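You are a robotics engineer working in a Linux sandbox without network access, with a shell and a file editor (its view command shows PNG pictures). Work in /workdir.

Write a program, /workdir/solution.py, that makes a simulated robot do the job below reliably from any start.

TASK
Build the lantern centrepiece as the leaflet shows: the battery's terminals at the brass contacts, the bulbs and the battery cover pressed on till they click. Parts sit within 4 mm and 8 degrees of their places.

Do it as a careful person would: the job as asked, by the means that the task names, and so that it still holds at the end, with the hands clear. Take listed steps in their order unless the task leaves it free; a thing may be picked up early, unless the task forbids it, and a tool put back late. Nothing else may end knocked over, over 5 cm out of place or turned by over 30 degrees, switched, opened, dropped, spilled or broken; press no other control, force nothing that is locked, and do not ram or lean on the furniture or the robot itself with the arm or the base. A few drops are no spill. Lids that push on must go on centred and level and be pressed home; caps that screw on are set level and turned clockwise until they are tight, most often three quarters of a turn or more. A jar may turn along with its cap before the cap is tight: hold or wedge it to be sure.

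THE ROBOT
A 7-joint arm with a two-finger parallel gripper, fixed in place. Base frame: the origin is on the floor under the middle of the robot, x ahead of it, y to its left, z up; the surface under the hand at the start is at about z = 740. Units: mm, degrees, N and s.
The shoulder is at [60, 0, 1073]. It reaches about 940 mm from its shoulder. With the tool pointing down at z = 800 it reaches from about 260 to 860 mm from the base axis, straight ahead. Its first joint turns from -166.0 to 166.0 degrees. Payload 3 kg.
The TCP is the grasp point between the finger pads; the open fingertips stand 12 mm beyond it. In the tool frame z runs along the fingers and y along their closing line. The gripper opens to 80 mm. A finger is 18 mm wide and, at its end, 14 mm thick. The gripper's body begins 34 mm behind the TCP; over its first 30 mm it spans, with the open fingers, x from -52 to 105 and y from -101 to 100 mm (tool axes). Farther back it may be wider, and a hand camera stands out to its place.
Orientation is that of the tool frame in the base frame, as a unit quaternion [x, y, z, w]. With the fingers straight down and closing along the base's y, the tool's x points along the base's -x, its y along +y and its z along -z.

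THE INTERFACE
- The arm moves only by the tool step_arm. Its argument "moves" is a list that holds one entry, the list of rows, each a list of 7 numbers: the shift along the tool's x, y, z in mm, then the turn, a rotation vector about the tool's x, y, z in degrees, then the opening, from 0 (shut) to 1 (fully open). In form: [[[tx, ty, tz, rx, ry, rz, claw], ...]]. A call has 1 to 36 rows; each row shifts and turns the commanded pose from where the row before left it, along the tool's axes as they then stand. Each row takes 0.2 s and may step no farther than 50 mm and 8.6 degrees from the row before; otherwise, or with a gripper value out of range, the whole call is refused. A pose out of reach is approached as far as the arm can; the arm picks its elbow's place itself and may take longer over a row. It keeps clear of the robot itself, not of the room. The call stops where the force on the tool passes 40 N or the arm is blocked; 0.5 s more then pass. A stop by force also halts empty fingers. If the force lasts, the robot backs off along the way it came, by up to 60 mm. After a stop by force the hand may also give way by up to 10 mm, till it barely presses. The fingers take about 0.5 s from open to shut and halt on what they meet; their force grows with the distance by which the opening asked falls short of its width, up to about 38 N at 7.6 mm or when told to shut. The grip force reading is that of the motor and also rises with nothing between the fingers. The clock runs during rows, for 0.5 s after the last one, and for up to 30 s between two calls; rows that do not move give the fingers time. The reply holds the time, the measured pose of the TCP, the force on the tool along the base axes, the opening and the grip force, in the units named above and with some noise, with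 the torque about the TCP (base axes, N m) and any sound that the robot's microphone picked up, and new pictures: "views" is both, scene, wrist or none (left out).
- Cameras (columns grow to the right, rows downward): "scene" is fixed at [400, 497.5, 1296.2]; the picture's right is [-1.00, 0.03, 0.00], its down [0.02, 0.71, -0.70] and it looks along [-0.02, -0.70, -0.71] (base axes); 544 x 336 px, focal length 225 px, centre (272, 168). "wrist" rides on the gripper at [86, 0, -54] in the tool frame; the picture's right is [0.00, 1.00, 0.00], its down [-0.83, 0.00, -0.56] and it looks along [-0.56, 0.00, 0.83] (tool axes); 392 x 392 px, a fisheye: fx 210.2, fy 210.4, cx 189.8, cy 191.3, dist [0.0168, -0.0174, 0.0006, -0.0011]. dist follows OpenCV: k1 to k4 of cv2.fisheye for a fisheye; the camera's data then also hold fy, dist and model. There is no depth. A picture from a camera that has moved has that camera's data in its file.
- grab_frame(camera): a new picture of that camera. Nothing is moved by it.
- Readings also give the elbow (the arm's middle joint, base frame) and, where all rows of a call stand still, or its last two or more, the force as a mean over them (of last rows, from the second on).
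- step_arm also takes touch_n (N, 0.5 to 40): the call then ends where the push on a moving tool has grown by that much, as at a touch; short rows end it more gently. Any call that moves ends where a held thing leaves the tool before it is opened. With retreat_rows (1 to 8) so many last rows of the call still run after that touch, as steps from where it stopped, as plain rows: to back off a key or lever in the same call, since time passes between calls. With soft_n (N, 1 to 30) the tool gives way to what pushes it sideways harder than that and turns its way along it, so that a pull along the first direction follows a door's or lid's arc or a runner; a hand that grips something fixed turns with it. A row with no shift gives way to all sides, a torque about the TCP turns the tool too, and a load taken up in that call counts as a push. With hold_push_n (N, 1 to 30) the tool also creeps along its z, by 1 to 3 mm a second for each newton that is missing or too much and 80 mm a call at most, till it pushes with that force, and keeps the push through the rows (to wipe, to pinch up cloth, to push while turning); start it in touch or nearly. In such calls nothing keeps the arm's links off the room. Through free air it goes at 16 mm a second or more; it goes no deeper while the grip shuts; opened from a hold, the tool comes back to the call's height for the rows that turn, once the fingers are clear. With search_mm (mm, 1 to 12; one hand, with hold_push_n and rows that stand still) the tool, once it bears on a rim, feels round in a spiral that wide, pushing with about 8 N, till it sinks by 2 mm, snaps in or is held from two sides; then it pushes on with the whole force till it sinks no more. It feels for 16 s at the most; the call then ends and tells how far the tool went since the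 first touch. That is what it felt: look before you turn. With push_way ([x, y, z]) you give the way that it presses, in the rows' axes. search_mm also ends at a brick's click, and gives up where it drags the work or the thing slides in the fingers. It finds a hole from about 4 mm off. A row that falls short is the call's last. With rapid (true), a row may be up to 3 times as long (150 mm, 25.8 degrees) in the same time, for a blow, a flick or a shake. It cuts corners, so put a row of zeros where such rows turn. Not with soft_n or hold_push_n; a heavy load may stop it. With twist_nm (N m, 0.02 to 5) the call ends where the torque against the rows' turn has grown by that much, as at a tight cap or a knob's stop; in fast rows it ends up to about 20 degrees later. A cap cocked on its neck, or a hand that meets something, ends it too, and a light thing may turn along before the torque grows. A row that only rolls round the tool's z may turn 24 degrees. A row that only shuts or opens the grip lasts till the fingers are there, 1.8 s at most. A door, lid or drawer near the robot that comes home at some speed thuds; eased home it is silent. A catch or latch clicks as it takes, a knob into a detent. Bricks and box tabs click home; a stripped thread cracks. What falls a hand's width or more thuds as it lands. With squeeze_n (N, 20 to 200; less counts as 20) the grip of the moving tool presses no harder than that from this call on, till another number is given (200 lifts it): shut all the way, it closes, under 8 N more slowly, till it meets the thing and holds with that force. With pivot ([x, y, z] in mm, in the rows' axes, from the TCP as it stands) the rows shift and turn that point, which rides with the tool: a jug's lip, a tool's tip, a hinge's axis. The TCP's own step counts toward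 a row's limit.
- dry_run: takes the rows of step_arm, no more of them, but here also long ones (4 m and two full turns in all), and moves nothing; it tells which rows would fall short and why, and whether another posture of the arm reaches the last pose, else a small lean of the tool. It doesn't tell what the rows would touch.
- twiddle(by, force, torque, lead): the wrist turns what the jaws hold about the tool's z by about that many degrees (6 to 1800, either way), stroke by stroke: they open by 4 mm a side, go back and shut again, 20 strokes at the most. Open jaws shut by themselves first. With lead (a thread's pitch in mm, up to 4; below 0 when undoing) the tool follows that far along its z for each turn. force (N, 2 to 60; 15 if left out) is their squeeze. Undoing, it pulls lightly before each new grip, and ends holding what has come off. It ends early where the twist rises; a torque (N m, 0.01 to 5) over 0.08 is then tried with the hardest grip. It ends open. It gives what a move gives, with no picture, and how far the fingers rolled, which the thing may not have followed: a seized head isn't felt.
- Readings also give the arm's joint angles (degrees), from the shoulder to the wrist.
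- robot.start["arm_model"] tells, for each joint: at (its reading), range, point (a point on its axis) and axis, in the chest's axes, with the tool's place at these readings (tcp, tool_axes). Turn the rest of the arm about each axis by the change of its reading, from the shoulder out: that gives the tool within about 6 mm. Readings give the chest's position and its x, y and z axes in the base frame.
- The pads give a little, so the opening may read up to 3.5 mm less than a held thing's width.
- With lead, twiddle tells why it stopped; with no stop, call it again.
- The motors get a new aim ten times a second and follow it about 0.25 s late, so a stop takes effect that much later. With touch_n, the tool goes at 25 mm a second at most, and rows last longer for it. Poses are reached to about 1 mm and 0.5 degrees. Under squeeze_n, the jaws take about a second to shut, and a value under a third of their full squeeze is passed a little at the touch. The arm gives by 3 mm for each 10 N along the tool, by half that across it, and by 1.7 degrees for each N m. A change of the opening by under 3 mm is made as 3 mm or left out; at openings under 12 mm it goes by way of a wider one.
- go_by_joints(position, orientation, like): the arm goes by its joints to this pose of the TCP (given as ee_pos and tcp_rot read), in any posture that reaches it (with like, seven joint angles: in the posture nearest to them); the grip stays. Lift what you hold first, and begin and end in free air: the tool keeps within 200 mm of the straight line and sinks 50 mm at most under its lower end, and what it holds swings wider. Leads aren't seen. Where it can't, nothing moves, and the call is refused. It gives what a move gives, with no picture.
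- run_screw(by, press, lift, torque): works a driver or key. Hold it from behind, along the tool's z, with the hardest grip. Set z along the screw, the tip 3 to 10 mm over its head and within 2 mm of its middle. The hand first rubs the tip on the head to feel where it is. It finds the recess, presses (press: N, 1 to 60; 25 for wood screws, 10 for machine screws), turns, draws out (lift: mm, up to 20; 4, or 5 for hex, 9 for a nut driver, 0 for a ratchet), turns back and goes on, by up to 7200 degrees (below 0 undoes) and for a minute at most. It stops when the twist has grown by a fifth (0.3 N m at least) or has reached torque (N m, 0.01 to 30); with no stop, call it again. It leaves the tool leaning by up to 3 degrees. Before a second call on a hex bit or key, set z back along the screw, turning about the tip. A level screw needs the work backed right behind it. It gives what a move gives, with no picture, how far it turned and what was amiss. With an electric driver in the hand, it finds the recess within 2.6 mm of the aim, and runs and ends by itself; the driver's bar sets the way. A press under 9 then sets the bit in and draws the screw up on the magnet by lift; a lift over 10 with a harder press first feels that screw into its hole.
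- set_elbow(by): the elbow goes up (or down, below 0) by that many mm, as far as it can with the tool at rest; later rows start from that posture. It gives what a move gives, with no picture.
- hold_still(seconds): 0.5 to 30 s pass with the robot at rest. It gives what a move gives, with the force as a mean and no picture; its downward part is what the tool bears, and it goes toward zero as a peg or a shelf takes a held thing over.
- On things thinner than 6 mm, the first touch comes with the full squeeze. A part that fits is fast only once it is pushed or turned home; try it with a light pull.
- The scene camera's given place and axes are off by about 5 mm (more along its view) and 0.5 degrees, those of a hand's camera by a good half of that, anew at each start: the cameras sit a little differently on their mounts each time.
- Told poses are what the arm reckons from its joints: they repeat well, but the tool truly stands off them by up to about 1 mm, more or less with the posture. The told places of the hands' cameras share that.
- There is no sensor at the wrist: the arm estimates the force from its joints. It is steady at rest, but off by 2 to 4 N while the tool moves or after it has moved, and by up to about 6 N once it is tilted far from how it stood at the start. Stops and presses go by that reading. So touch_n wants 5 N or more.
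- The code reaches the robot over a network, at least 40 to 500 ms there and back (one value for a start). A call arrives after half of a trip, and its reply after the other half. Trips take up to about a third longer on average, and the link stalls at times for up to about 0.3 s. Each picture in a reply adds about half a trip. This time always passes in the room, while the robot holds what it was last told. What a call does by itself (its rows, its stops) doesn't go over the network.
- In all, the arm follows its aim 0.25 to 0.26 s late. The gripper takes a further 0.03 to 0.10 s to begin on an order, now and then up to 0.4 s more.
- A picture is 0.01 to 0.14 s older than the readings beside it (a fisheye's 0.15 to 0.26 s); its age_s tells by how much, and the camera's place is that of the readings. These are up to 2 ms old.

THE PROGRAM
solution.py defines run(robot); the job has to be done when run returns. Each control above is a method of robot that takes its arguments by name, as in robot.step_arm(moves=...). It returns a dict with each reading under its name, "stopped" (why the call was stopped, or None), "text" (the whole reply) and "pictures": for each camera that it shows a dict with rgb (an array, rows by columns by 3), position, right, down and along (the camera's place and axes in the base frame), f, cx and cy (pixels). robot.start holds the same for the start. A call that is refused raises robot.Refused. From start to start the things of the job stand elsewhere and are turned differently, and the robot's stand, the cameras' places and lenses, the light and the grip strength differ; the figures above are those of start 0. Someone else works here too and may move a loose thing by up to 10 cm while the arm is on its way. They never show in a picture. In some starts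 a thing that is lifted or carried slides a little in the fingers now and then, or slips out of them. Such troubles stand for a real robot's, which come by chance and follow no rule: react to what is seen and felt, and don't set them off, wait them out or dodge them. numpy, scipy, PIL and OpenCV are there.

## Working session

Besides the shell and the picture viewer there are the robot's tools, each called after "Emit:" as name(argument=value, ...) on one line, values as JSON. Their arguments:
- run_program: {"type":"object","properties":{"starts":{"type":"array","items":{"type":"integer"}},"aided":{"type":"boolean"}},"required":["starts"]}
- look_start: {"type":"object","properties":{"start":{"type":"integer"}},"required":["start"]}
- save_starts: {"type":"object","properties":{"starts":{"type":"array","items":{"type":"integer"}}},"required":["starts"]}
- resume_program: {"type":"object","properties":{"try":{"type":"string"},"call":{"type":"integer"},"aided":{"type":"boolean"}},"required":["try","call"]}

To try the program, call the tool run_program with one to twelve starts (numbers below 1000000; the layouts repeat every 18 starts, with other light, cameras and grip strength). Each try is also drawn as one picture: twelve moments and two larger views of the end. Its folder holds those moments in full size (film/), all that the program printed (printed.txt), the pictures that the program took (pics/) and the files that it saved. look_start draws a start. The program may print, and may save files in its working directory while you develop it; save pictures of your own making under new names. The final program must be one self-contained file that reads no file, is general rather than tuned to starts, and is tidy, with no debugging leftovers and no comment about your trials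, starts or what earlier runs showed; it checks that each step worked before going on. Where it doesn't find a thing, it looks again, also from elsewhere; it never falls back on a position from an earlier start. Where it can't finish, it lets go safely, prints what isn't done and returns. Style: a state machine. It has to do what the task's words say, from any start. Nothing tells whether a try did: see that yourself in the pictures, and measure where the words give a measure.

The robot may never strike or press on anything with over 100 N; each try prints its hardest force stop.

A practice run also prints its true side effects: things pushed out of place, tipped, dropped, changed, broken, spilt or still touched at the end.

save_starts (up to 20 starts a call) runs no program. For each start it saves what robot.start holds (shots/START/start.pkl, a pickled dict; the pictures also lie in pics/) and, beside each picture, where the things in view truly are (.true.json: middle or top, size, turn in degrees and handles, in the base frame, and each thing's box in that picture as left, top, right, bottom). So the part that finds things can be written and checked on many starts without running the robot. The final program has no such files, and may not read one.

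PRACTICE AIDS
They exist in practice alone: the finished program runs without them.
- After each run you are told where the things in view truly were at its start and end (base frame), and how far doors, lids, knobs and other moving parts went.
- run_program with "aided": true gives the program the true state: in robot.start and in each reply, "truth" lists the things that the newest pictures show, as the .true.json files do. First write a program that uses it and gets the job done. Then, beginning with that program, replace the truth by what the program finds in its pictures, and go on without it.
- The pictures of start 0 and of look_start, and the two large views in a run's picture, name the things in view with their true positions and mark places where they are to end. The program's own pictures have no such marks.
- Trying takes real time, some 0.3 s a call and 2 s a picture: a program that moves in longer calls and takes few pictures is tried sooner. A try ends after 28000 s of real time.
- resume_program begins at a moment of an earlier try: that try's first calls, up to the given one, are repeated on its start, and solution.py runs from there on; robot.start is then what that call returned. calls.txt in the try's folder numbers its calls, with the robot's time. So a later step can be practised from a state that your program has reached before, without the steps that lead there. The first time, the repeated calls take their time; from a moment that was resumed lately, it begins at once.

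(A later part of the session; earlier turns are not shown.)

```bash
cd /workdir; cat > exlib.py <<'E'
import numpy as np, json, time
from scipy.spatial.transform import Rotation as Rot
from PIL import Image
DOWN=np.diag([-1.,1,-1])
def Rz(a): return Rot.from_euler('z',a,degrees=True).as_matrix()
def Ry(a): return Rot.from_euler('y',a,degrees=True).as_matrix()
def Rx(a): return Rot.from_euler('x',a,degrees=True).as_matrix()
class Arm:
    def __init__(s,robot):
        s.r=robot; s.upd(robot.start); s.claw=1.0; s.n=0
    def upd(s,o):
        s.o=o; s.p=np.array(o['ee_pos'],float); s.R=Rot.from_quat(o['tcp_rot']).as_matrix(); return o
    def rows(s,p,R,claw,step=40,ang=8):
        rv=Rot.from_matrix(s.R.T@R).as_rotvec(degrees=True); d=np.asarray(p,float)-s.p
        n=max(1,int(np.ceil(max(np.linalg.norm(d)/step,np.linalg.norm(rv)/ang))))
        out=[]
        for i in range(n):
            Ri=s.R@Rot.from_rotvec(rv*i/n,degrees=True).as_matrix()
            out.append([*(Ri.T@d/n),*(rv/n),claw])
        return [[float(x) for x in r] for r in out]
    def go(s,p,R=None,claw=None,step=40,ang=8,views='none',**k):
        if R is None: R=s.R
        if claw is not None: s.claw=claw
        rows=s.rows(p,R,s.claw,step,ang)
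        for i in range(0,len(rows),36):
            o=s.upd(s.r.step_arm(moves=[rows[i:i+36]],views=views if i+36>=len(rows) else 'none',**k))
            if o['stopped']: break
        print('go',np.round(p,1),'->',s.p,'err',np.round(s.p-p,1),'ang %.2f'%np.degrees(Rot.from_matrix(s.R.T@R).magnitude()),'F',o['wrist_force'],'gap',o['finger_gap'],o['grip_force'],o['stopped'],'t',o['time_s'],o['joint angles'])
        return o
    def snap(s,cam='wrist'):
        return s.r.grab_frame(camera=cam)
E
cat > ex1.py <<'E'
def run(robot):
    a=Arm(robot)
    a.go([500,-100,1050],DOWN)
    R=Ry(-10)@DOWN
    for p in [(740,-37,1000),(800,100,1000),(820,-37,1000),(820,-170,1000),(770,-170,900),(770,-37,900),(770,100,900)]:
        a.go(p,R); o=a.snap()
    print(o['text']); print(o.keys())
    a.go([700,100,950],DOWN)
    for p in [(716,73,800),(716,73,900),(552,-107,900),(552,-107,820),(552,-107,900),(760,-148,900),(750,-148,800),(700,-148,900),(527,-299,900),(527,-299,830),(527,-299,950),(450,366,950),(450,366,790),(450,366,950),(540,247,950),(540,247,850),(540,247,1000)]:
        a.go(p,DOWN)
        if p[2]<901: a.snap()
E
cat exlib.py ex1.py > solution.py
```

```text
(no output)
```

Emit:
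run_program(starts=[0])

```text
start 0: the program ran to its end; ended at 61 s after 45 calls; force stops 0; side effects: none; picture: runs/003_start0/film.png
truly, at the start (base frame, mm): oak centrepiece foot middle [552.0, -107.0, 754.0], turned 22.0 degrees; short stem middle [471.0, 43.0, 769.0], turned 165.0 degrees; small white lantern middle [668.0, -479.0, 763.0], turned 95.0 degrees; medium stem middle [548.0, 126.0, 781.0], turned 84.0 degrees; small yellow lantern middle [527.0, -299.0, 763.0], turned 146.0 degrees; long stem middle [806.0, 295.0, 794.0], turned -37.0 degrees; small red lantern middle [615.0, -321.0, 763.0], turned 90.0 degrees; medium stem middle [540.0, 247.0, 781.0], turned -90.0 degrees; small yellow lantern middle [786.0, -304.0, 763.0], turned 155.0 degrees; short stem middle [475.0, 159.0, 769.0], turned -131.0 degrees; small white lantern middle [491.0, -442.0, 763.0], turned -42.0 degrees; block battery middle [775.0, -148.0, 748.0], turned -107.0 degrees; lantern bulb middle [631.0, 60.0, 748.0], turned 38.0 degrees; lantern bulb middle [598.0, 290.0, 748.0], turned 164.0 degrees; lantern bulb middle [450.0, 366.0, 748.0], turned 177.0 degrees; lantern bulb middle [663.0, 267.0, 748.0], turned -72.0 degrees
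truly, at the end (base frame, mm): oak centrepiece foot middle [552.0, -107.0, 754.0], turned 22.0 degrees; short stem middle [471.0, 43.0, 769.0], turned 165.0 degrees; small white lantern middle [668.0, -479.0, 763.0], turned 95.0 degrees; medium stem middle [548.0, 126.0, 781.0], turned 84.0 degrees; small yellow lantern middle [527.0, -299.0, 763.0], turned 146.0 degrees; long stem middle [806.0, 295.0, 794.0], turned -37.0 degrees; small red lantern middle [615.0, -321.0, 763.0], turned 90.0 degrees; medium stem middle [540.0, 247.0, 781.0], turned -90.0 degrees; small yellow lantern middle [786.0, -304.0, 763.0], turned 155.0 degrees; short stem middle [475.0, 159.0, 769.0], turned -131.0 degrees; block battery middle [775.0, -148.0, 748.0], turned -107.0 degrees; lantern bulb middle [631.0, 60.0, 748.0], turned 38.0 degrees; lantern bulb middle [598.0, 290.0, 748.0], turned 164.0 degrees; lantern bulb middle [450.0, 366.0, 748.0], turned 177.0 degrees; lantern bulb middle [663.0, 267.0, 748.0], turned -72.0 degrees; lantern bulb middle [799.0, 356.0, 748.0], turned 64.0 degrees
[-15.3, 33.3, 24.4, 100.9, -17.3, 49.8, 17.3]
go [ 552 -107  900] -> [ 551.5 -106.4  900. ] err [-0.5  0.6  0. ] ang 0.47 F [0.1, -0.1, 1.2] gap 80.0 0.0 None t 29.0 [-35.5, 8.9, 22.9, 136.9, -6.3, 34.8, -7.5]
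go [ 552 -107  820] -> [ 552.3 -107.   819.5] err [ 0.3  0.  -0.5] ang 0.28 F [-0.5, -1.3, 0.3] gap 80.0 0.0 None t 31.1 [-34.4, 21.1, 20.1, 135.7, -16.7, 25.5, -0.5]
go [ 552 -107  900] -> [ 551.6 -106.3  900.3] err [-0.4  0.7  0.3] ang 0.20 F [-0.4, -1.4, 0.6] gap 80.0 0.0 None t 33.2 [-37.8, 9.1, 25.1, 136.6, -6.5, 35.5, -7.7]
go [ 760 -148  900] -> [ 760.  -149.4  900.8] err [ 0.  -1.4  0.8] ang 0.26 F [-0.1, -0.3, 2.0] gap 80.0 0.1 None t 35.8 [-27.9, 42.1, 20.4, 84.6, -16.3, 56.4, -3.3]
go [ 750 -148  800] -> [ 751.  -147.3  800.2] err [1.  0.7 0.2] ang 0.28 F [0.9, -0.6, 0.6] gap 80.0 0.0 None t 37.8 [-26.3, 49.7, 17.3, 87.1, -18.5, 45.8, -1.9]
go [ 700 -148  900] -> [ 699.8 -148.1  899.4] err [-0.2 -0.1 -0.6] ang 0.36 F [-0.3, -0.4, 0.6] gap 80.0 0.1 None t 39.9 [-32.6, 32.0, 21.8, 102.4, -15.3, 48.2, -3.6]
go [ 527 -299  900] -> [ 525.9 -298.7  900.7] err [-1.1  0.3  0.7] ang 0.38 F [0.4, 0.3, 1.3] gap 80.0 0.1 None t 42.6 [-51.1, 15.9, 18.4, 126.2, -7.9, 39.0, -26.8]
go [ 527 -299  830] -> [ 526.8 -298.2  829.8] err [-0.2  0.8 -0.2] ang 0.36 F [-0.7, -1.9, -0.7] gap 80.0 0.0 None t 44.6 [-50.7, 25.0, 17.3, 125.9, -14.0, 30.9, -23.1]
go [ 527 -299  950] -> [ 526.2 -298.9  950.5] err [-0.8  0.1  0.5] ang 0.28 F [0.1, -2.0, -0.3] gap 80.0 0.0 None t 46.8 [-53.0, 10.6, 20.7, 124.9, -5.5, 45.3, -28.6]
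go [450 366 950] -> [452.3 366.5 949.6] err [ 2.3  0.5 -0.4] ang 0.58 F [-0.2, 0.5, 0.2] gap 80.0 0.0 None t 51.0 [-15.0, 14.7, 59.0, 127.8, -17.8, 46.3, 55.9]
go [450 366 790] -> [450.2 366.8 789.9] err [ 0.2  0.8 -0.1] ang 0.71 F [-2.8, -1.4, 1.4] gap 80.0 0.2 None t 52.7 [2.0, 35.3, 37.5, 126.7, -42.9, 30.5, 72.3]
go [450 366 950] -> [449.9 365.8 950.1] err [-0.1 -0.2  0.1] ang 0.11 F [-0.1, -1.9, -0.8] gap 80.0 0.1 None t 55.1 [-15.6, 14.1, 59.6, 128.4, -17.1, 45.8, 55.3]
go [540 247 950] -> [540.5 246.8 949.5] err [ 0.5 -0.2 -0.5] ang 0.23 F [-1.0, -1.1, 0.2] gap 80.0 0.1 None t 56.8 [-28.0, 14.3, 56.0, 127.3, -16.4, 46.0, 38.7]
go [540 247 850] -> [540.2 247.9 850. ] err [0.2 0.9 0. ] ang 0.34 F [-1.6, 0.3, 0.2] gap 80.0 0.1 None t 58.2 [-17.1, 27.1, 42.9, 127.9, -32.0, 35.6, 49.4]
go [ 540  247 1000] -> [ 539.8  246.3 1000.6] err [-0.2 -0.7  0.6] ang 0.26 F [0.0, 0.6, 0.1] gap 80.0 0.0 None t 61.3 [-31.3, 6.5, 59.4, 125.3, -7.3, 51.7, 32.5]
```

```bash
cd /workdir; ls runs/003_start0 runs/003_start0/pics; head -c 3500 runs/003_start0/printed.txt; head -20 runs/003_start0/calls.txt
cat > mont.py <<'E'
import sys
from PIL import Image, ImageDraw
def mont(files,out,cols=2,scale=2,crop=None):
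    ims=[Image.open(f).convert('RGB') for f in files]
    if crop: ims=[i.crop(crop) for i in ims]
    ims=[i.resize((int(i.width*scale),int(i.height*scale)),Image.BICUBIC) for i in ims]
    w=max(i.width for i in ims);h=max(i.height for i in ims)
    W=Image.new('RGB',(w*cols,h*((len(ims)+cols-1)//cols)))
    for k,i in enumerate(ims):
        ImageDraw.Draw(i).text((3,3),files[k].split('/')[-1],fill=(255,0,255))
        W.paste(i,((k%cols)*w,(k//cols)*h))
    W.save(out)
if __name__=='__main__':
    crop=None; a=sys.argv[1:]
    if ',' in a[3]: crop=tuple(int(x) for x in a.pop(3).split(','))
    mont(a[3:],a[0],int(a[1]),float(a[2]),crop)
E
```

```text
runs/003_start0:
calls.txt
film
film.png
pics
printed.txt
solution.py

runs/003_start0/pics:
000_scene.json
000_scene.png
000_wrist.json
000_wrist.png
003_wrist.json
003_wrist.png
006_wrist.json
006_wrist.png
008_wrist.json
008_wrist.png
011_wrist.json
011_wrist.png
013_wrist.json
013_wrist.png
016_wrist.json
016_wrist.png
018_wrist.json
018_wrist.png
022_wrist.json
022_wrist.png
024_wrist.json
024_wrist.png
027_wrist.json
027_wrist.png
029_wrist.json
029_wrist.png
031_wrist.json
031_wrist.png
034_wrist.json
034_wrist.png
036_wrist.json
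036_wrist.png
038_wrist.json
038_wrist.png
041_wrist.json
041_wrist.png
043_wrist.json
043_wrist.png
048_wrist.json
048_wrist.png
053_wrist.json
053_wrist.png
go [ 500 -100 1050] -> [ 500.3  -99.1 1049.2] err [ 0.3  0.9 -0.8] ang 0.11 F [0.3, -1.7, 3.3] gap 80.0 0.1 None t 2.5 [-34.6, -16.1, 21.1, 138.5, 6.8, 56.9, -18.0]
go [ 740  -37 1000] -> [ 739.9  -37.5 1000.3] err [-0.1 -0.5  0.3] ang 0.35 F [-1.8, 0.0, 0.5] gap 80.0 0.1 None t 4.9 [-27.1, 24.2, 26.8, 101.8, -14.1, 47.2, 5.3]
go [ 800  100 1000] -> [ 799.9   99.4 1001.2] err [-0.1 -0.6  1.2] ang 0.26 F [0.3, -1.8, 1.6] gap 80.0 0.0 None t 7.1 [-11.2, 36.4, 25.0, 82.5, -19.3, 55.1, 18.0]
go [ 820  -37 1000] -> [ 820.1  -36.1 1000.5] err [0.1 0.9 0.5] ang 0.47 F [-1.2, 0.0, 1.0] gap 80.0 0.0 None t 9.3 [-21.1, 39.4, 25.0, 77.7, -17.5, 56.5, 5.8]
go [ 820 -170 1000] -> [ 819.3 -171.6 1000.2] err [-0.7 -1.6  0.2] ang 0.62 F [0.1, -2.6, 0.7] gap 80.0 0.1 None t 11.7 [-28.1, 43.0, 22.3, 71.0, -15.6, 58.9, -5.5]
go [ 770 -170  900] -> [ 770.  -168.9  900.7] err [0.  1.1 0.7] ang 0.33 F [0.3, -0.3, -0.1] gap 80.0 0.1 None t 13.9 [-32.6, 40.4, 22.6, 91.4, -17.7, 41.7, -3.7]
go [770 -37 900] -> [769.5 -37.7 900.3] err [-0.5 -0.7  0.3] ang 0.42 F [-1.7, 0.1, 0.6] gap 80.0 0.0 None t 16.9 [-22.7, 37.2, 22.3, 96.6, -18.7, 39.9, 7.7]
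go [770 100 900] -> [769.5 100.3 899.8] err [-0.5  0.3 -0.2] ang 0.24 F [-0.8, -0.5, 0.2] gap 80.0 0.1 None t 19.3 [-11.1, 38.2, 22.5, 95.1, -22.8, 40.7, 21.9]
taken
dict_keys(['stopped', 'text', 'taken', 'pictures'])
go [700 100 950] -> [700.2  99.2 949.7] err [ 0.2 -0.8 -0.3] ang 0.32 F [-0.5, 1.1, -1.1] gap 80.0 0.2 None t 21.3 [-15.1, 26.9, 26.8, 103.2, -14.8, 53.2, 17.9]
go [716  73 800] -> [715.4  73.2 800.3] err [-0.6  0.2  0.3] ang 0.32 F [1.0, 0.5, 2.4] gap 80.0 0.1 None t 23.1 [-13.2, 43.6, 21.3, 100.0, -22.5, 40.9, 19.9]
go [716  73 900] -> [715.8  73.1 899.5] err [-0.2  0.1 -0.5] ang 0.41 F [-0.7, -0.3, -0.5] gap 80.0 0.1 None t 25.9 [-15.3, 33.3, 24.4, 100.9, -17.3, 49.8, 17.3]
go [ 552 -107  900] -> [ 551.5 -106.4  900. ] err [-0.5  0.6  0. ] ang 0.47 F [0.1, -0.1, 1.2] gap 80.0 0.0 None t 29.0 [-35.5, 8.9, 22.9, 136.9, -6.3, 34.8, -7.5]
go [ 552 -107  820] -> [ 552.3 -107.   819.5] err [ 0.3  0.  -0.5] ang 0.28 F [-0.5, -1.3, 0.3] gap 80.0 0.0 None t 31.1 [-34.4, 21.1, 20.1, 135.7, -16.7, 25.5, -0.5]
go [ 552 -107  900] -> [ 551.6 -106.3  900.3] err [-0.4  0.7  0.3] ang 0.20 F [-0.4, -1.4, 0.6] gap 80.0 0.0 None t 33.2 [-37.8, 9.1, 25.1, 136.6, -6.5, 35.5, -7.7]
go [ 760 -148  900] -> [ 760.  -149.4  900.8] err [ 0.  -1.4  0.8] ang 0.26 F [-0.1, -0.3, 2.0] gap 80.0 0.1 None t 35.8 [-27.9, 42.1, 20.4, 84.6, -16.3, 56.4, -3.3]
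go [ 750 -148  800] -> [ 751.  -147.3  800.2] err [1.  0.7 0.2] ang 0.28 F [0.9, -0.6, 0.6] gap 80.0 0.0 None t 37.8 [-26.3, 49.7, 17.3, 87.1, -18.5, 45.8, -1.9]
go [ 700 -148  900] -> [ 699.8 -148.1  899.4] err [-0.2 -0.1 -0.6] ang 0.36 F [-0.3, -0.4, 0.6] gap 80.0 0.1 None t 39.9 [-32.6, 32.0, 21.8, 102.4, -15.3, 48.2, -3.6]
go [ 527 -299  900] -> [ 525.9 -298.7  900.7] err [-1.1  0.3  0.7] ang 0.38 F [0.4, 0.3, 1.3] gap 80.0 0.1 None t 42.6 [-51.1, 15.9, 18.4, 126.2, -7.9, 39.0, -26.8]
go [ 527 -299  830] -> [ 526.8 -298.2  829.8] err [-0.2  0.8 -0.2] ang 0.36 F [-0.7, -1.9, -0.7] gap 80.0 0.0 None t 44.6 [-50.7, 25.0, 17.3, 125.9, -14.0, 30.9, -23.1]
go [ 527 -299  950] -> [ 526.2 -298.9  950.5] err [-0.8  0.1  0.5] ang 0.28 F [0.1, -2.0, -0.3] gap 80.0 0.0 None t 46.8 [-53.0, 10.6, 20.7, 124.9, -5.5, 45.3, -28.6]
go [450 366 950] -> [452.3 366.5 949.6] err [ 2.3  0.5 -0.4] ang 0.58 F [-0.2, 0.5, 0.2] gap 80.0 0.0 None t 51.0 [-15.0, 14.7, 59.0, 127.8, -17.8, 46.3, 55.9]
go [450 31 2.5 s step_arm
2 4.9 s step_arm
3 5.2 s grab_frame
4 7.1 s step_arm
5 7.4 s grab_frame
6 9.3 s step_arm
7 9.7 s grab_frame
8 11.7 s step_arm
9 12.1 s grab_frame
10 13.9 s step_arm
11 14.3 s grab_frame
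12 16.9 s step_arm
13 17.2 s grab_frame
14 19.3 s step_arm
15 19.6 s grab_frame
16 21.3 s step_arm
17 23.1 s step_arm
18 23.5 s grab_frame
19 25.9 s step_arm
20 26.3 s grab_frame
```

```bash
cd /workdir; P=runs/003_start0/pics; python3 mont.py v/m.png 2 2 $P/003_wrist.png $P/006_wrist.png $P/008_wrist.png $P/011_wrist.png;  python3 mont.py v/m2.png 2 2 $P/013_wrist.png $P/016_wrist.png $P/018_wrist.png $P/022_wrist.png
```

```text
(no output)
```

View /workdir/v/m.png

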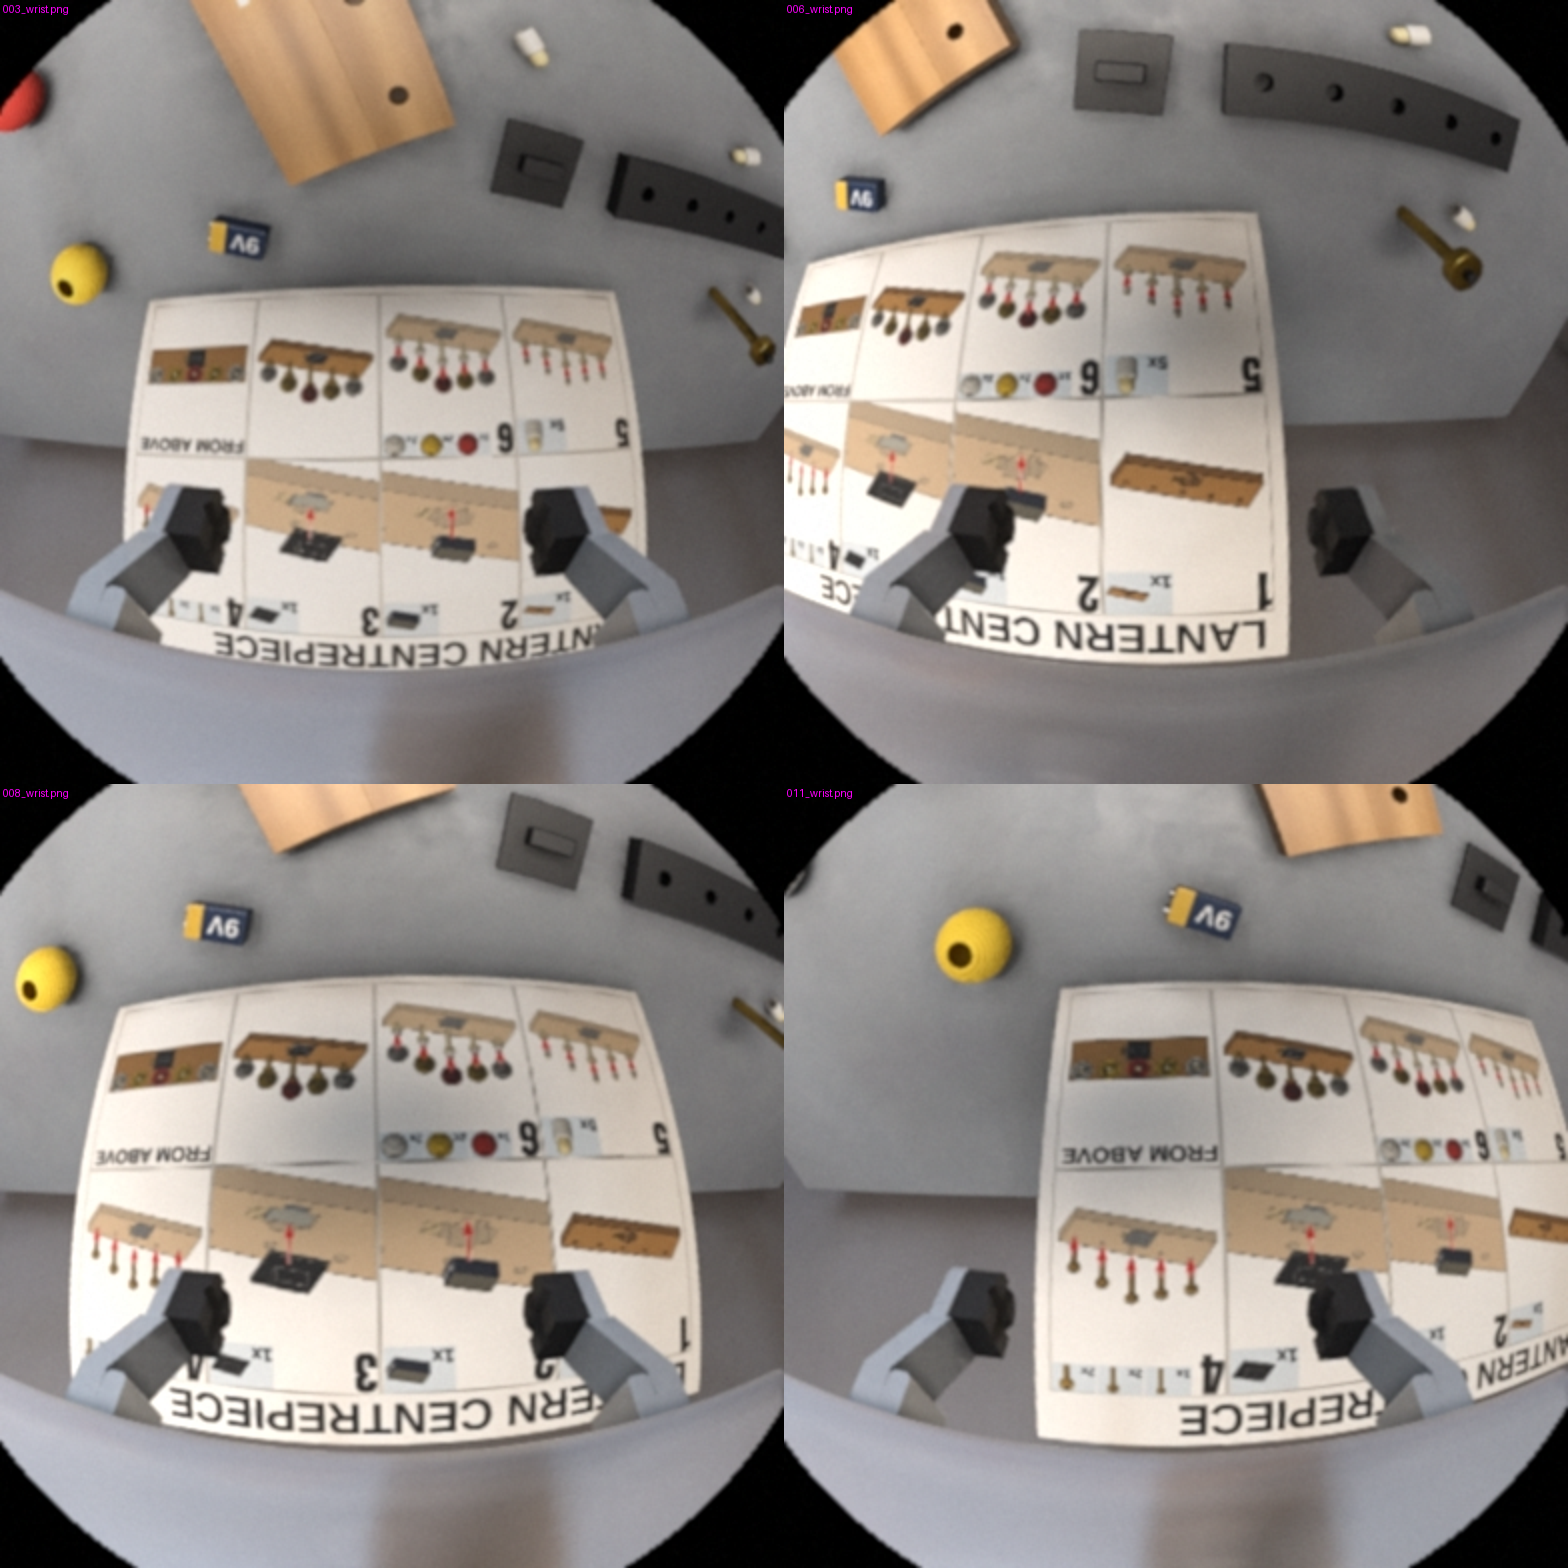

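View /workdir/v/m2.png

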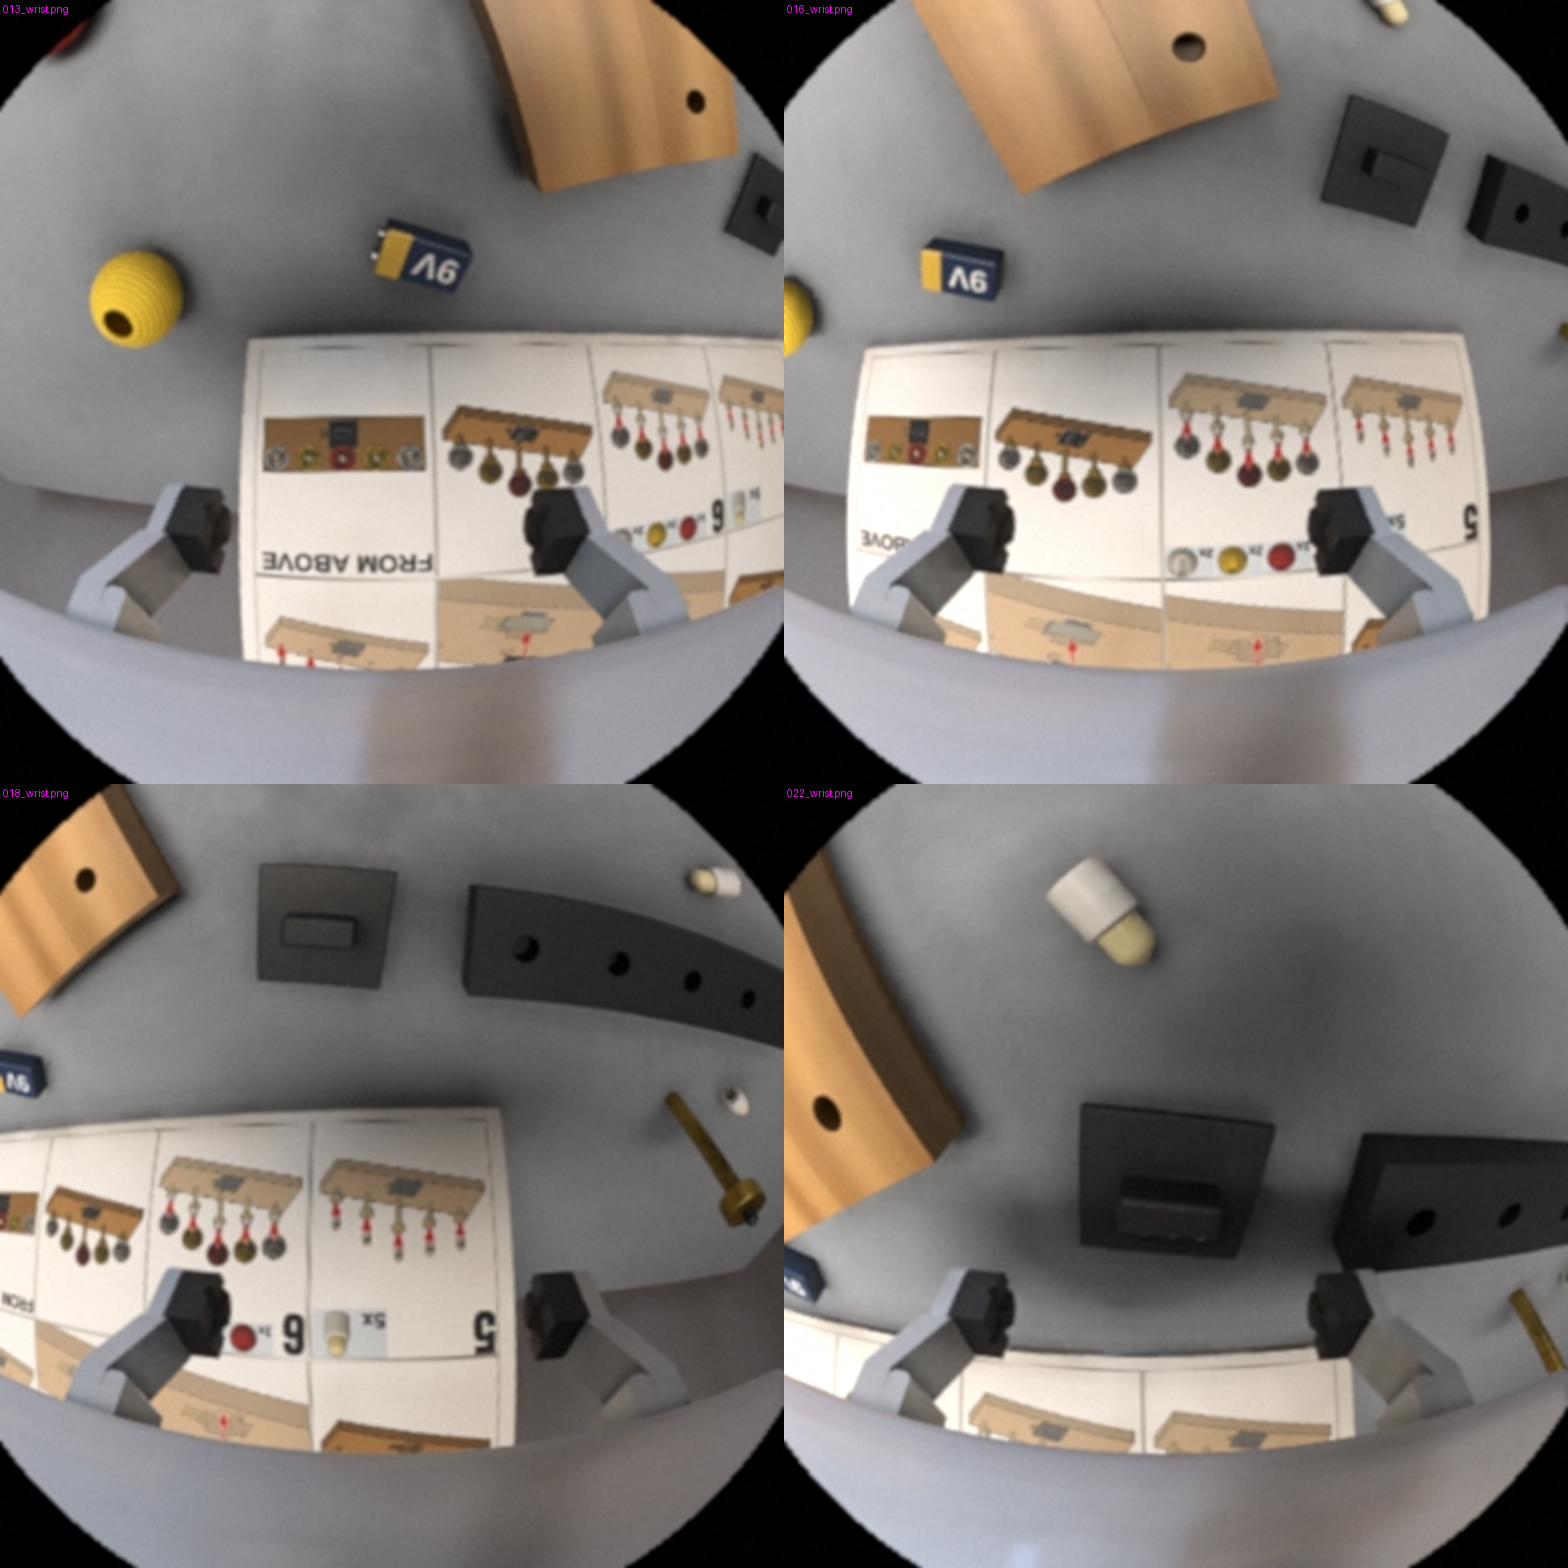

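```bash
cd /workdir; P=runs/003_start0/pics; python3 mont.py v/m.png 2 2 $P/027_wrist.png $P/029_wrist.png $P/036_wrist.png $P/043_wrist.png;  python3 mont.py v/m2.png 2 2 $P/048_wrist.png $P/053_wrist.png
```

```text
(no output)
```

View /workdir/v/m.png

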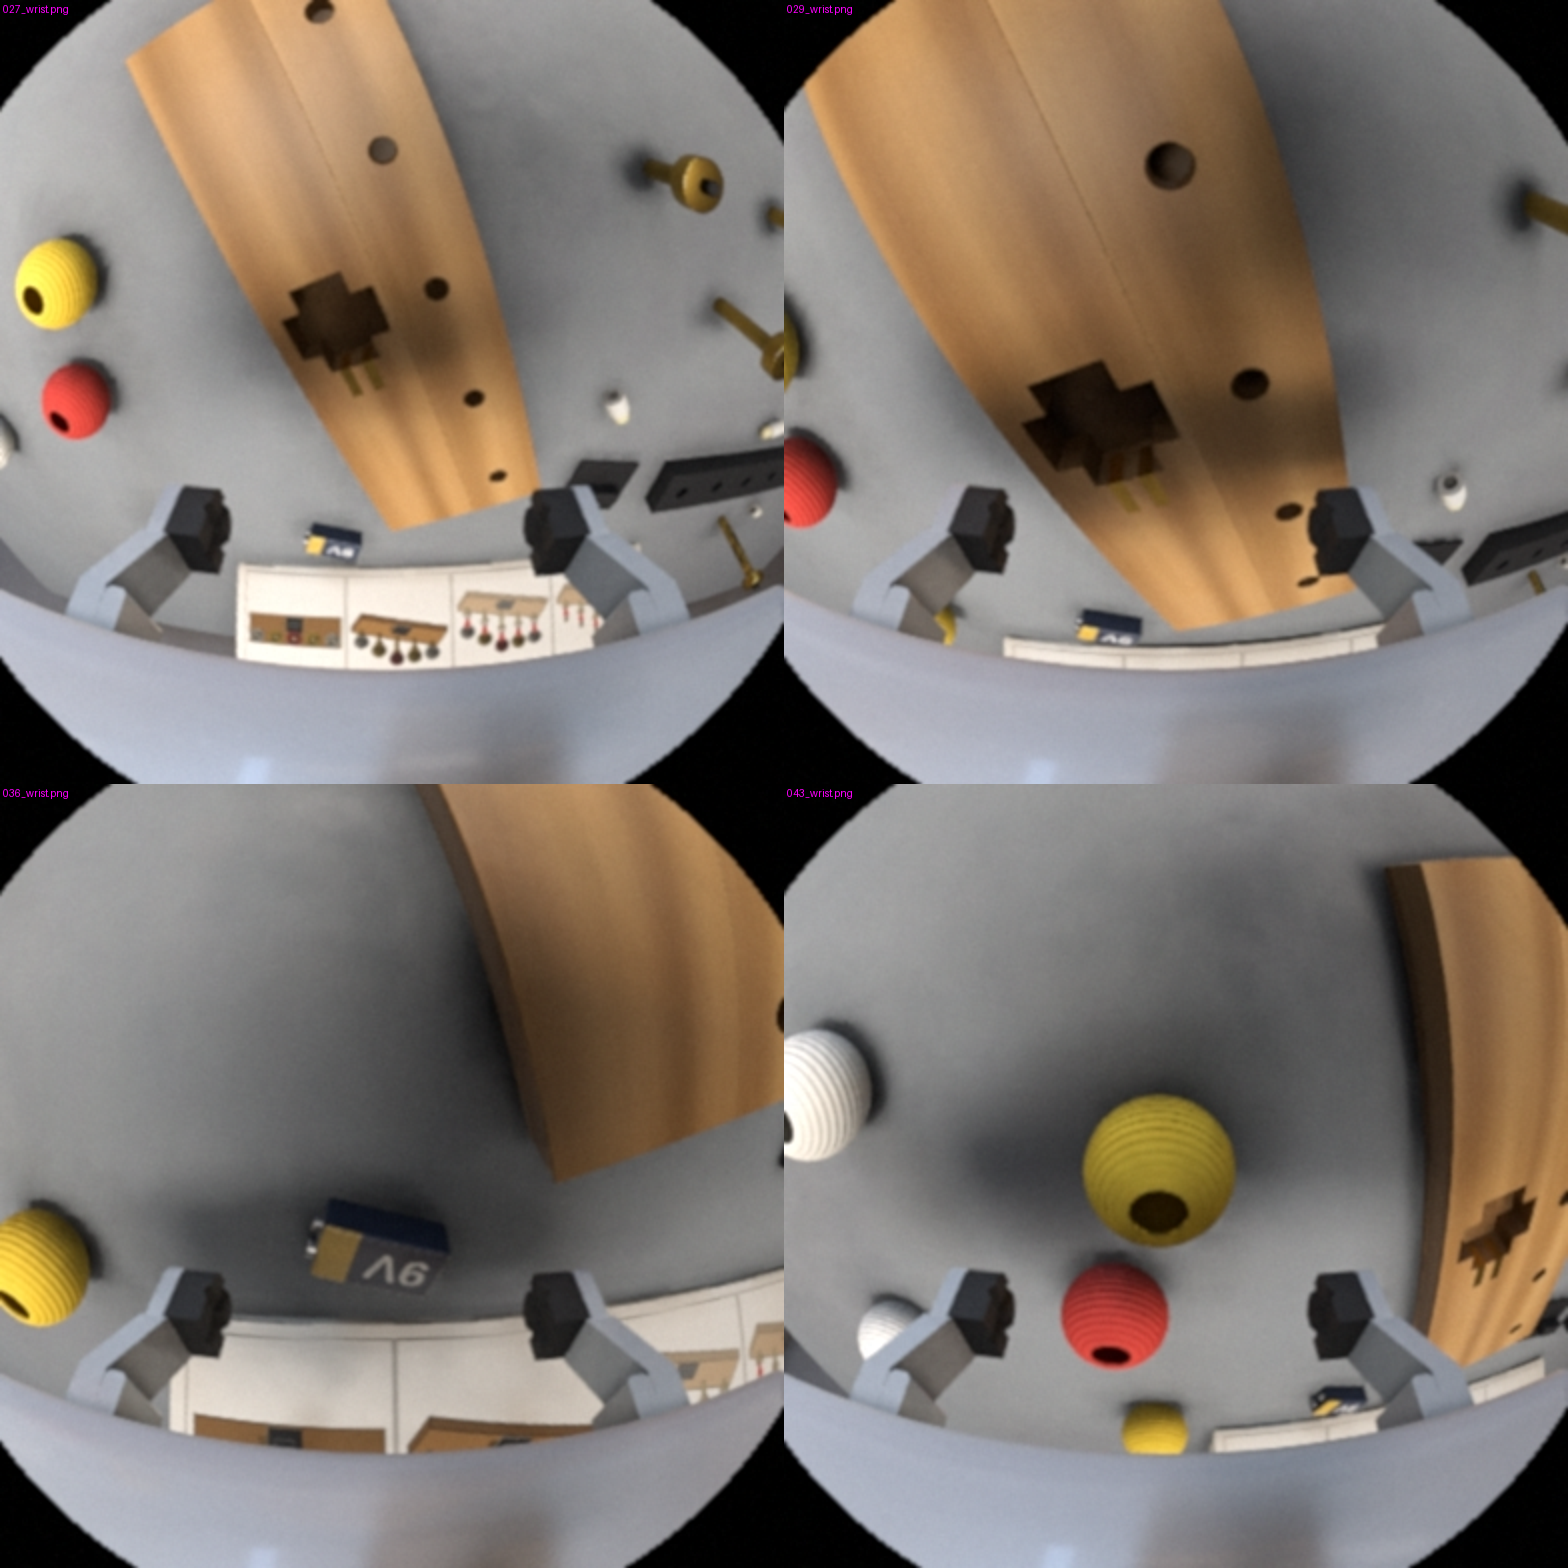

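View /workdir/v/m2.png

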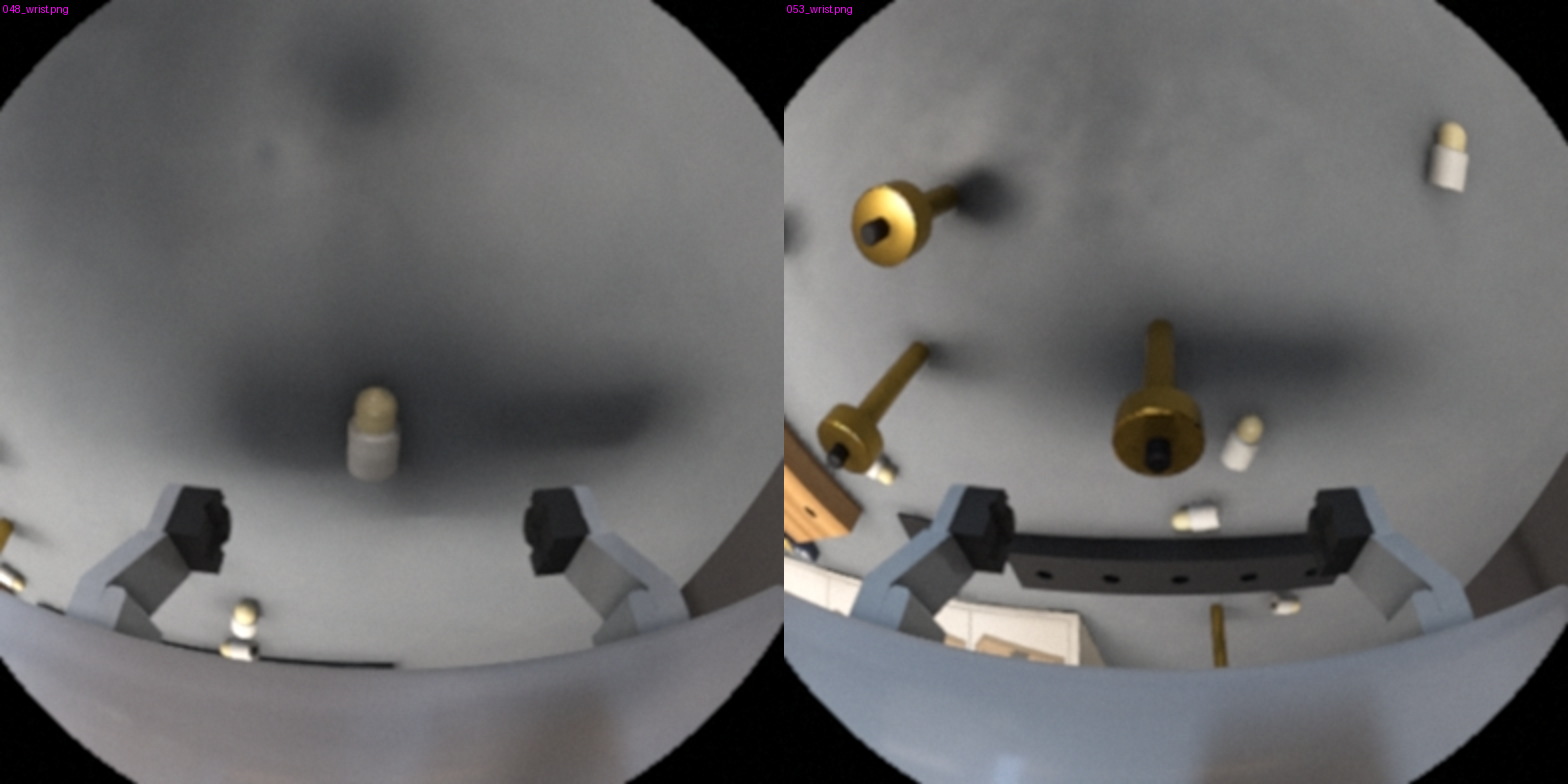

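```bash
cd /workdir; cat > ex2.py <<'E'
def run(robot):
    a=Arm(robot)
    a.go([400,0,1100],DOWN)
    # hand in front of the scene camera
    for yaw in (0,90,-90):
        R=Rz(yaw)@DOWN
        a.go([400,290,1010],R); a.snap('scene')
    a.go([400,250,1050],DOWN)
    a.go([400,290,1100],Rx(45)@DOWN); a.snap('scene')
    a.go([400,290,1100],Rx(45)@Rz(90)@DOWN); a.snap('scene')
    a.go([400,290,1100],Rx(45)@Rz(-90)@DOWN); a.snap('scene')
    a.go([500,0,1050],DOWN)
    # foot from many sides
    C=np.array([552,-107,768.])
    for yaw,tilt,d,h in [(22,0,60,150),(22,20,0,80),(112,0,40,130),(112,25,-10,70),(-68,0,40,130),(-68,25,-10,70),(-120,0,40,130),(22,0,120,260),(22,0,50,40)]:
        R=Rz(yaw)@Ry(tilt)@DOWN
        p=C+Rz(yaw)@[d,0,0]+[0,0,h]
        a.go([a.p[0],a.p[1],max(a.p[2],900)]); a.go([p[0],p[1],max(p[2],900)],R); a.go(p,R); a.snap()
    a.go([500,-100,950],DOWN)
    # touch tests on a free patch
    a.go([420,480,950],DOWN)
    for claw in (0,):
      for tilt in (0,-30,-40,-50,-60,20,30,45,60):
        R=Rz(90)@Ry(tilt)@DOWN
        P=[400,560 if tilt<=0 else 520,0]
        a.go([P[0],P[1],850],R,claw=claw); a.go([P[0],P[1],800 if tilt<25 else 840],R)
        o=a.go([P[0],P[1],735],R,step=4,touch_n=6)
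        print('TOUCH',tilt,a.p,o['wrist_force'],o['torque'],o['stopped'])
        a.go([P[0],P[1],860],R)
    print(o['text'])
E
cat exlib.py ex2.py > solution.py
```

```text
(no output)
```

Emit:
run_program(starts=[0])

```text
start 0: the program ran to its end; ended at 124 s after 90 calls; force stops 0; side effects: none; picture: runs/004_start0/film.png
truly, at the start (base frame, mm): oak centrepiece foot middle [552.0, -107.0, 754.0], turned 22.0 degrees; short stem middle [471.0, 43.0, 769.0], turned 165.0 degrees; small white lantern middle [668.0, -479.0, 763.0], turned 95.0 degrees; medium stem middle [548.0, 126.0, 781.0], turned 84.0 degrees; small yellow lantern middle [527.0, -299.0, 763.0], turned 146.0 degrees; long stem middle [806.0, 295.0, 794.0], turned -37.0 degrees; small red lantern middle [615.0, -321.0, 763.0], turned 90.0 degrees; medium stem middle [540.0, 247.0, 781.0], turned -90.0 degrees; small yellow lantern middle [786.0, -304.0, 763.0], turned 155.0 degrees; short stem middle [475.0, 159.0, 769.0], turned -131.0 degrees; small white lantern middle [491.0, -442.0, 763.0], turned -42.0 degrees; block battery middle [775.0, -148.0, 748.0], turned -107.0 degrees; lantern bulb middle [631.0, 60.0, 748.0], turned 38.0 degrees; lantern bulb middle [598.0, 290.0, 748.0], turned 164.0 degrees; lantern bulb middle [450.0, 366.0, 748.0], turned 177.0 degrees; lantern bulb middle [663.0, 267.0, 748.0], turned -72.0 degrees
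truly, at the end (base frame, mm): oak centrepiece foot middle [552.0, -107.0, 754.0], turned 22.0 degrees; short stem middle [471.0, 43.0, 769.0], turned 165.0 degrees; small white lantern middle [668.0, -479.0, 763.0], turned 95.0 degrees; medium stem middle [548.0, 126.0, 781.0], turned 84.0 degrees; long stem middle [806.0, 295.0, 794.0], turned -37.0 degrees; small red lantern middle [615.0, -321.0, 763.0], turned 90.0 degrees; medium stem middle [540.0, 247.0, 781.0], turned -90.0 degrees; small yellow lantern middle [786.0, -304.0, 763.0], turned 155.0 degrees; short stem middle [475.0, 159.0, 769.0], turned -131.0 degrees; block battery middle [775.0, -148.0, 748.0], turned -107.0 degrees; lantern bulb middle [631.0, 60.0, 748.0], turned 38.0 degrees; lantern bulb middle [598.0, 290.0, 748.0], turned 164.0 degrees; lantern bulb middle [663.0, 267.0, 748.0], turned -72.0 degrees; lantern bulb middle [799.0, 356.0, 748.0], turned 64.0 degrees; battery cover middle [716.0, 74.0, 750.0], turned -97.0 degrees; stem holder middle [720.0, 260.0, 750.0], turned -90.0 degrees
5 [163.6, -98.8, -92.1, 113.8, -101.2, 74.1, 8.5]
go [400 520 735] -> [402.5 527.8 849.3] err [  2.5   7.8 114.3] ang 47.26 F [-0.7, -0.8, 0.6] gap 0.0 29.5 None t 114.6 [163.7, -98.5, -92.1, 113.7, -101.1, 74.4, 9.0]
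TOUCH 30 [402.5 527.8 849.3] [-0.7, -0.8, 0.6] [0.26, -0.01, 0.0] None
go [400 520 860] -> [402.3 527.8 848.9] err [  2.3   7.8 -11.1] ang 47.26 F [-0.8, -0.9, 0.4] gap 0.0 29.2 None t 115.7 [163.7, -98.5, -92.1, 113.8, -101.1, 74.4, 9.0]
go [400 520 850] -> [402.3 527.8 848.9] err [ 2.3  7.8 -1.1] ang 62.26 F [-0.8, -0.9, 0.3] gap 0.0 29.7 None t 116.8 [163.7, -98.5, -92.1, 113.8, -101.1, 74.4, 9.0]
go [400 520 840] -> [402.3 527.8 848.9] err [2.3 7.8 8.9] ang 62.26 F [-0.8, -0.9, 0.3] gap 0.0 29.1 None t 117.8 [163.7, -98.5, -92.1, 113.8, -101.1, 74.4, 9.0]
go [400 520 735] -> [402.2 526.4 848.9] err [  2.2   6.4 113.9] ang 62.26 F [-0.9, -1.0, -0.1] gap 0.0 29.7 None t 118.9 [163.5, -98.5, -92.2, 114.0, -101.1, 74.4, 9.0]
TOUCH 45 [402.2 526.4 848.9] [-0.9, -1.0, -0.1] [0.18, -0.06, -0.02] None
go [400 520 860] -> [402.2 526.5 848.9] err [  2.2   6.5 -11.1] ang 62.26 F [-0.9, -0.9, -0.2] gap 0.0 29.7 None t 120.0 [163.5, -98.5, -92.2, 113.9, -101.1, 74.4, 9.0]
go [400 520 850] -> [402.2 526.5 848.9] err [ 2.2  6.5 -1.1] ang 77.26 F [-0.9, -1.0, -0.1] gap 0.0 29.5 None t 121.1 [163.5, -98.5, -92.2, 113.9, -101.1, 74.4, 9.0]
go [400 520 840] -> [402.2 526.5 848.9] err [2.2 6.5 8.9] ang 77.26 F [-1.0, -0.9, 0.0] gap 0.0 29.2 None t 122.2 [163.5, -98.5, -92.2, 113.9, -101.1, 74.4, 9.0]
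go [400 520 735] -> [402.4 526.5 848.8] err [  2.4   6.5 113.8] ang 76.76 F [-1.2, -0.6, 1.1] gap 0.0 29.8 None t 123.2 [163.8, -98.2, -92.1, 113.7, -100.8, 74.8, 9.0]
TOUCH 60 [402.4 526.5 848.8] [-1.2, -0.6, 1.1] [0.16, -0.06, -0.05] None
go [400 520 860] -> [402.4 526.4 848.8] err [  2.4   6.4 -11.2] ang 76.76 F [-1.2, -0.5, 1.0] gap 0.0 29.6 None t 124.3 [163.8, -98.2, -92.1, 113.7, -100.8, 74.8, 9.0]
time_s: 123.2
ee_pos: [402.4, 526.5, 848.8]
tcp_rot: [-0.692, 0.707, 0.103, 0.103]
wrist_force: [-1.2, -0.6, 1.1]
torque: [0.16, -0.06, -0.05]
finger_gap: 0.0
grip_force: 29.8
joint angles: [163.8, -98.2, -92.1, 113.7, -100.8, 74.8, 9.0]
elbow: [383.0, -7.9, 1024.9]
out of reach, approached as far as the arm can: row 1 (row 1: joint 1, 2 at its end (1 is at the shoulder); short by 4.0 mm and 2.0 degrees)
joints allow a turn about the tool's z of: [100.0, -210.0]
chest position: [-0.0, 0.0, 1072.9]
chest axes: [[1.0, 0.0, 0.0], [0.0, 1.0, 0.0], [0.0, 0.0, 1.0]]
```

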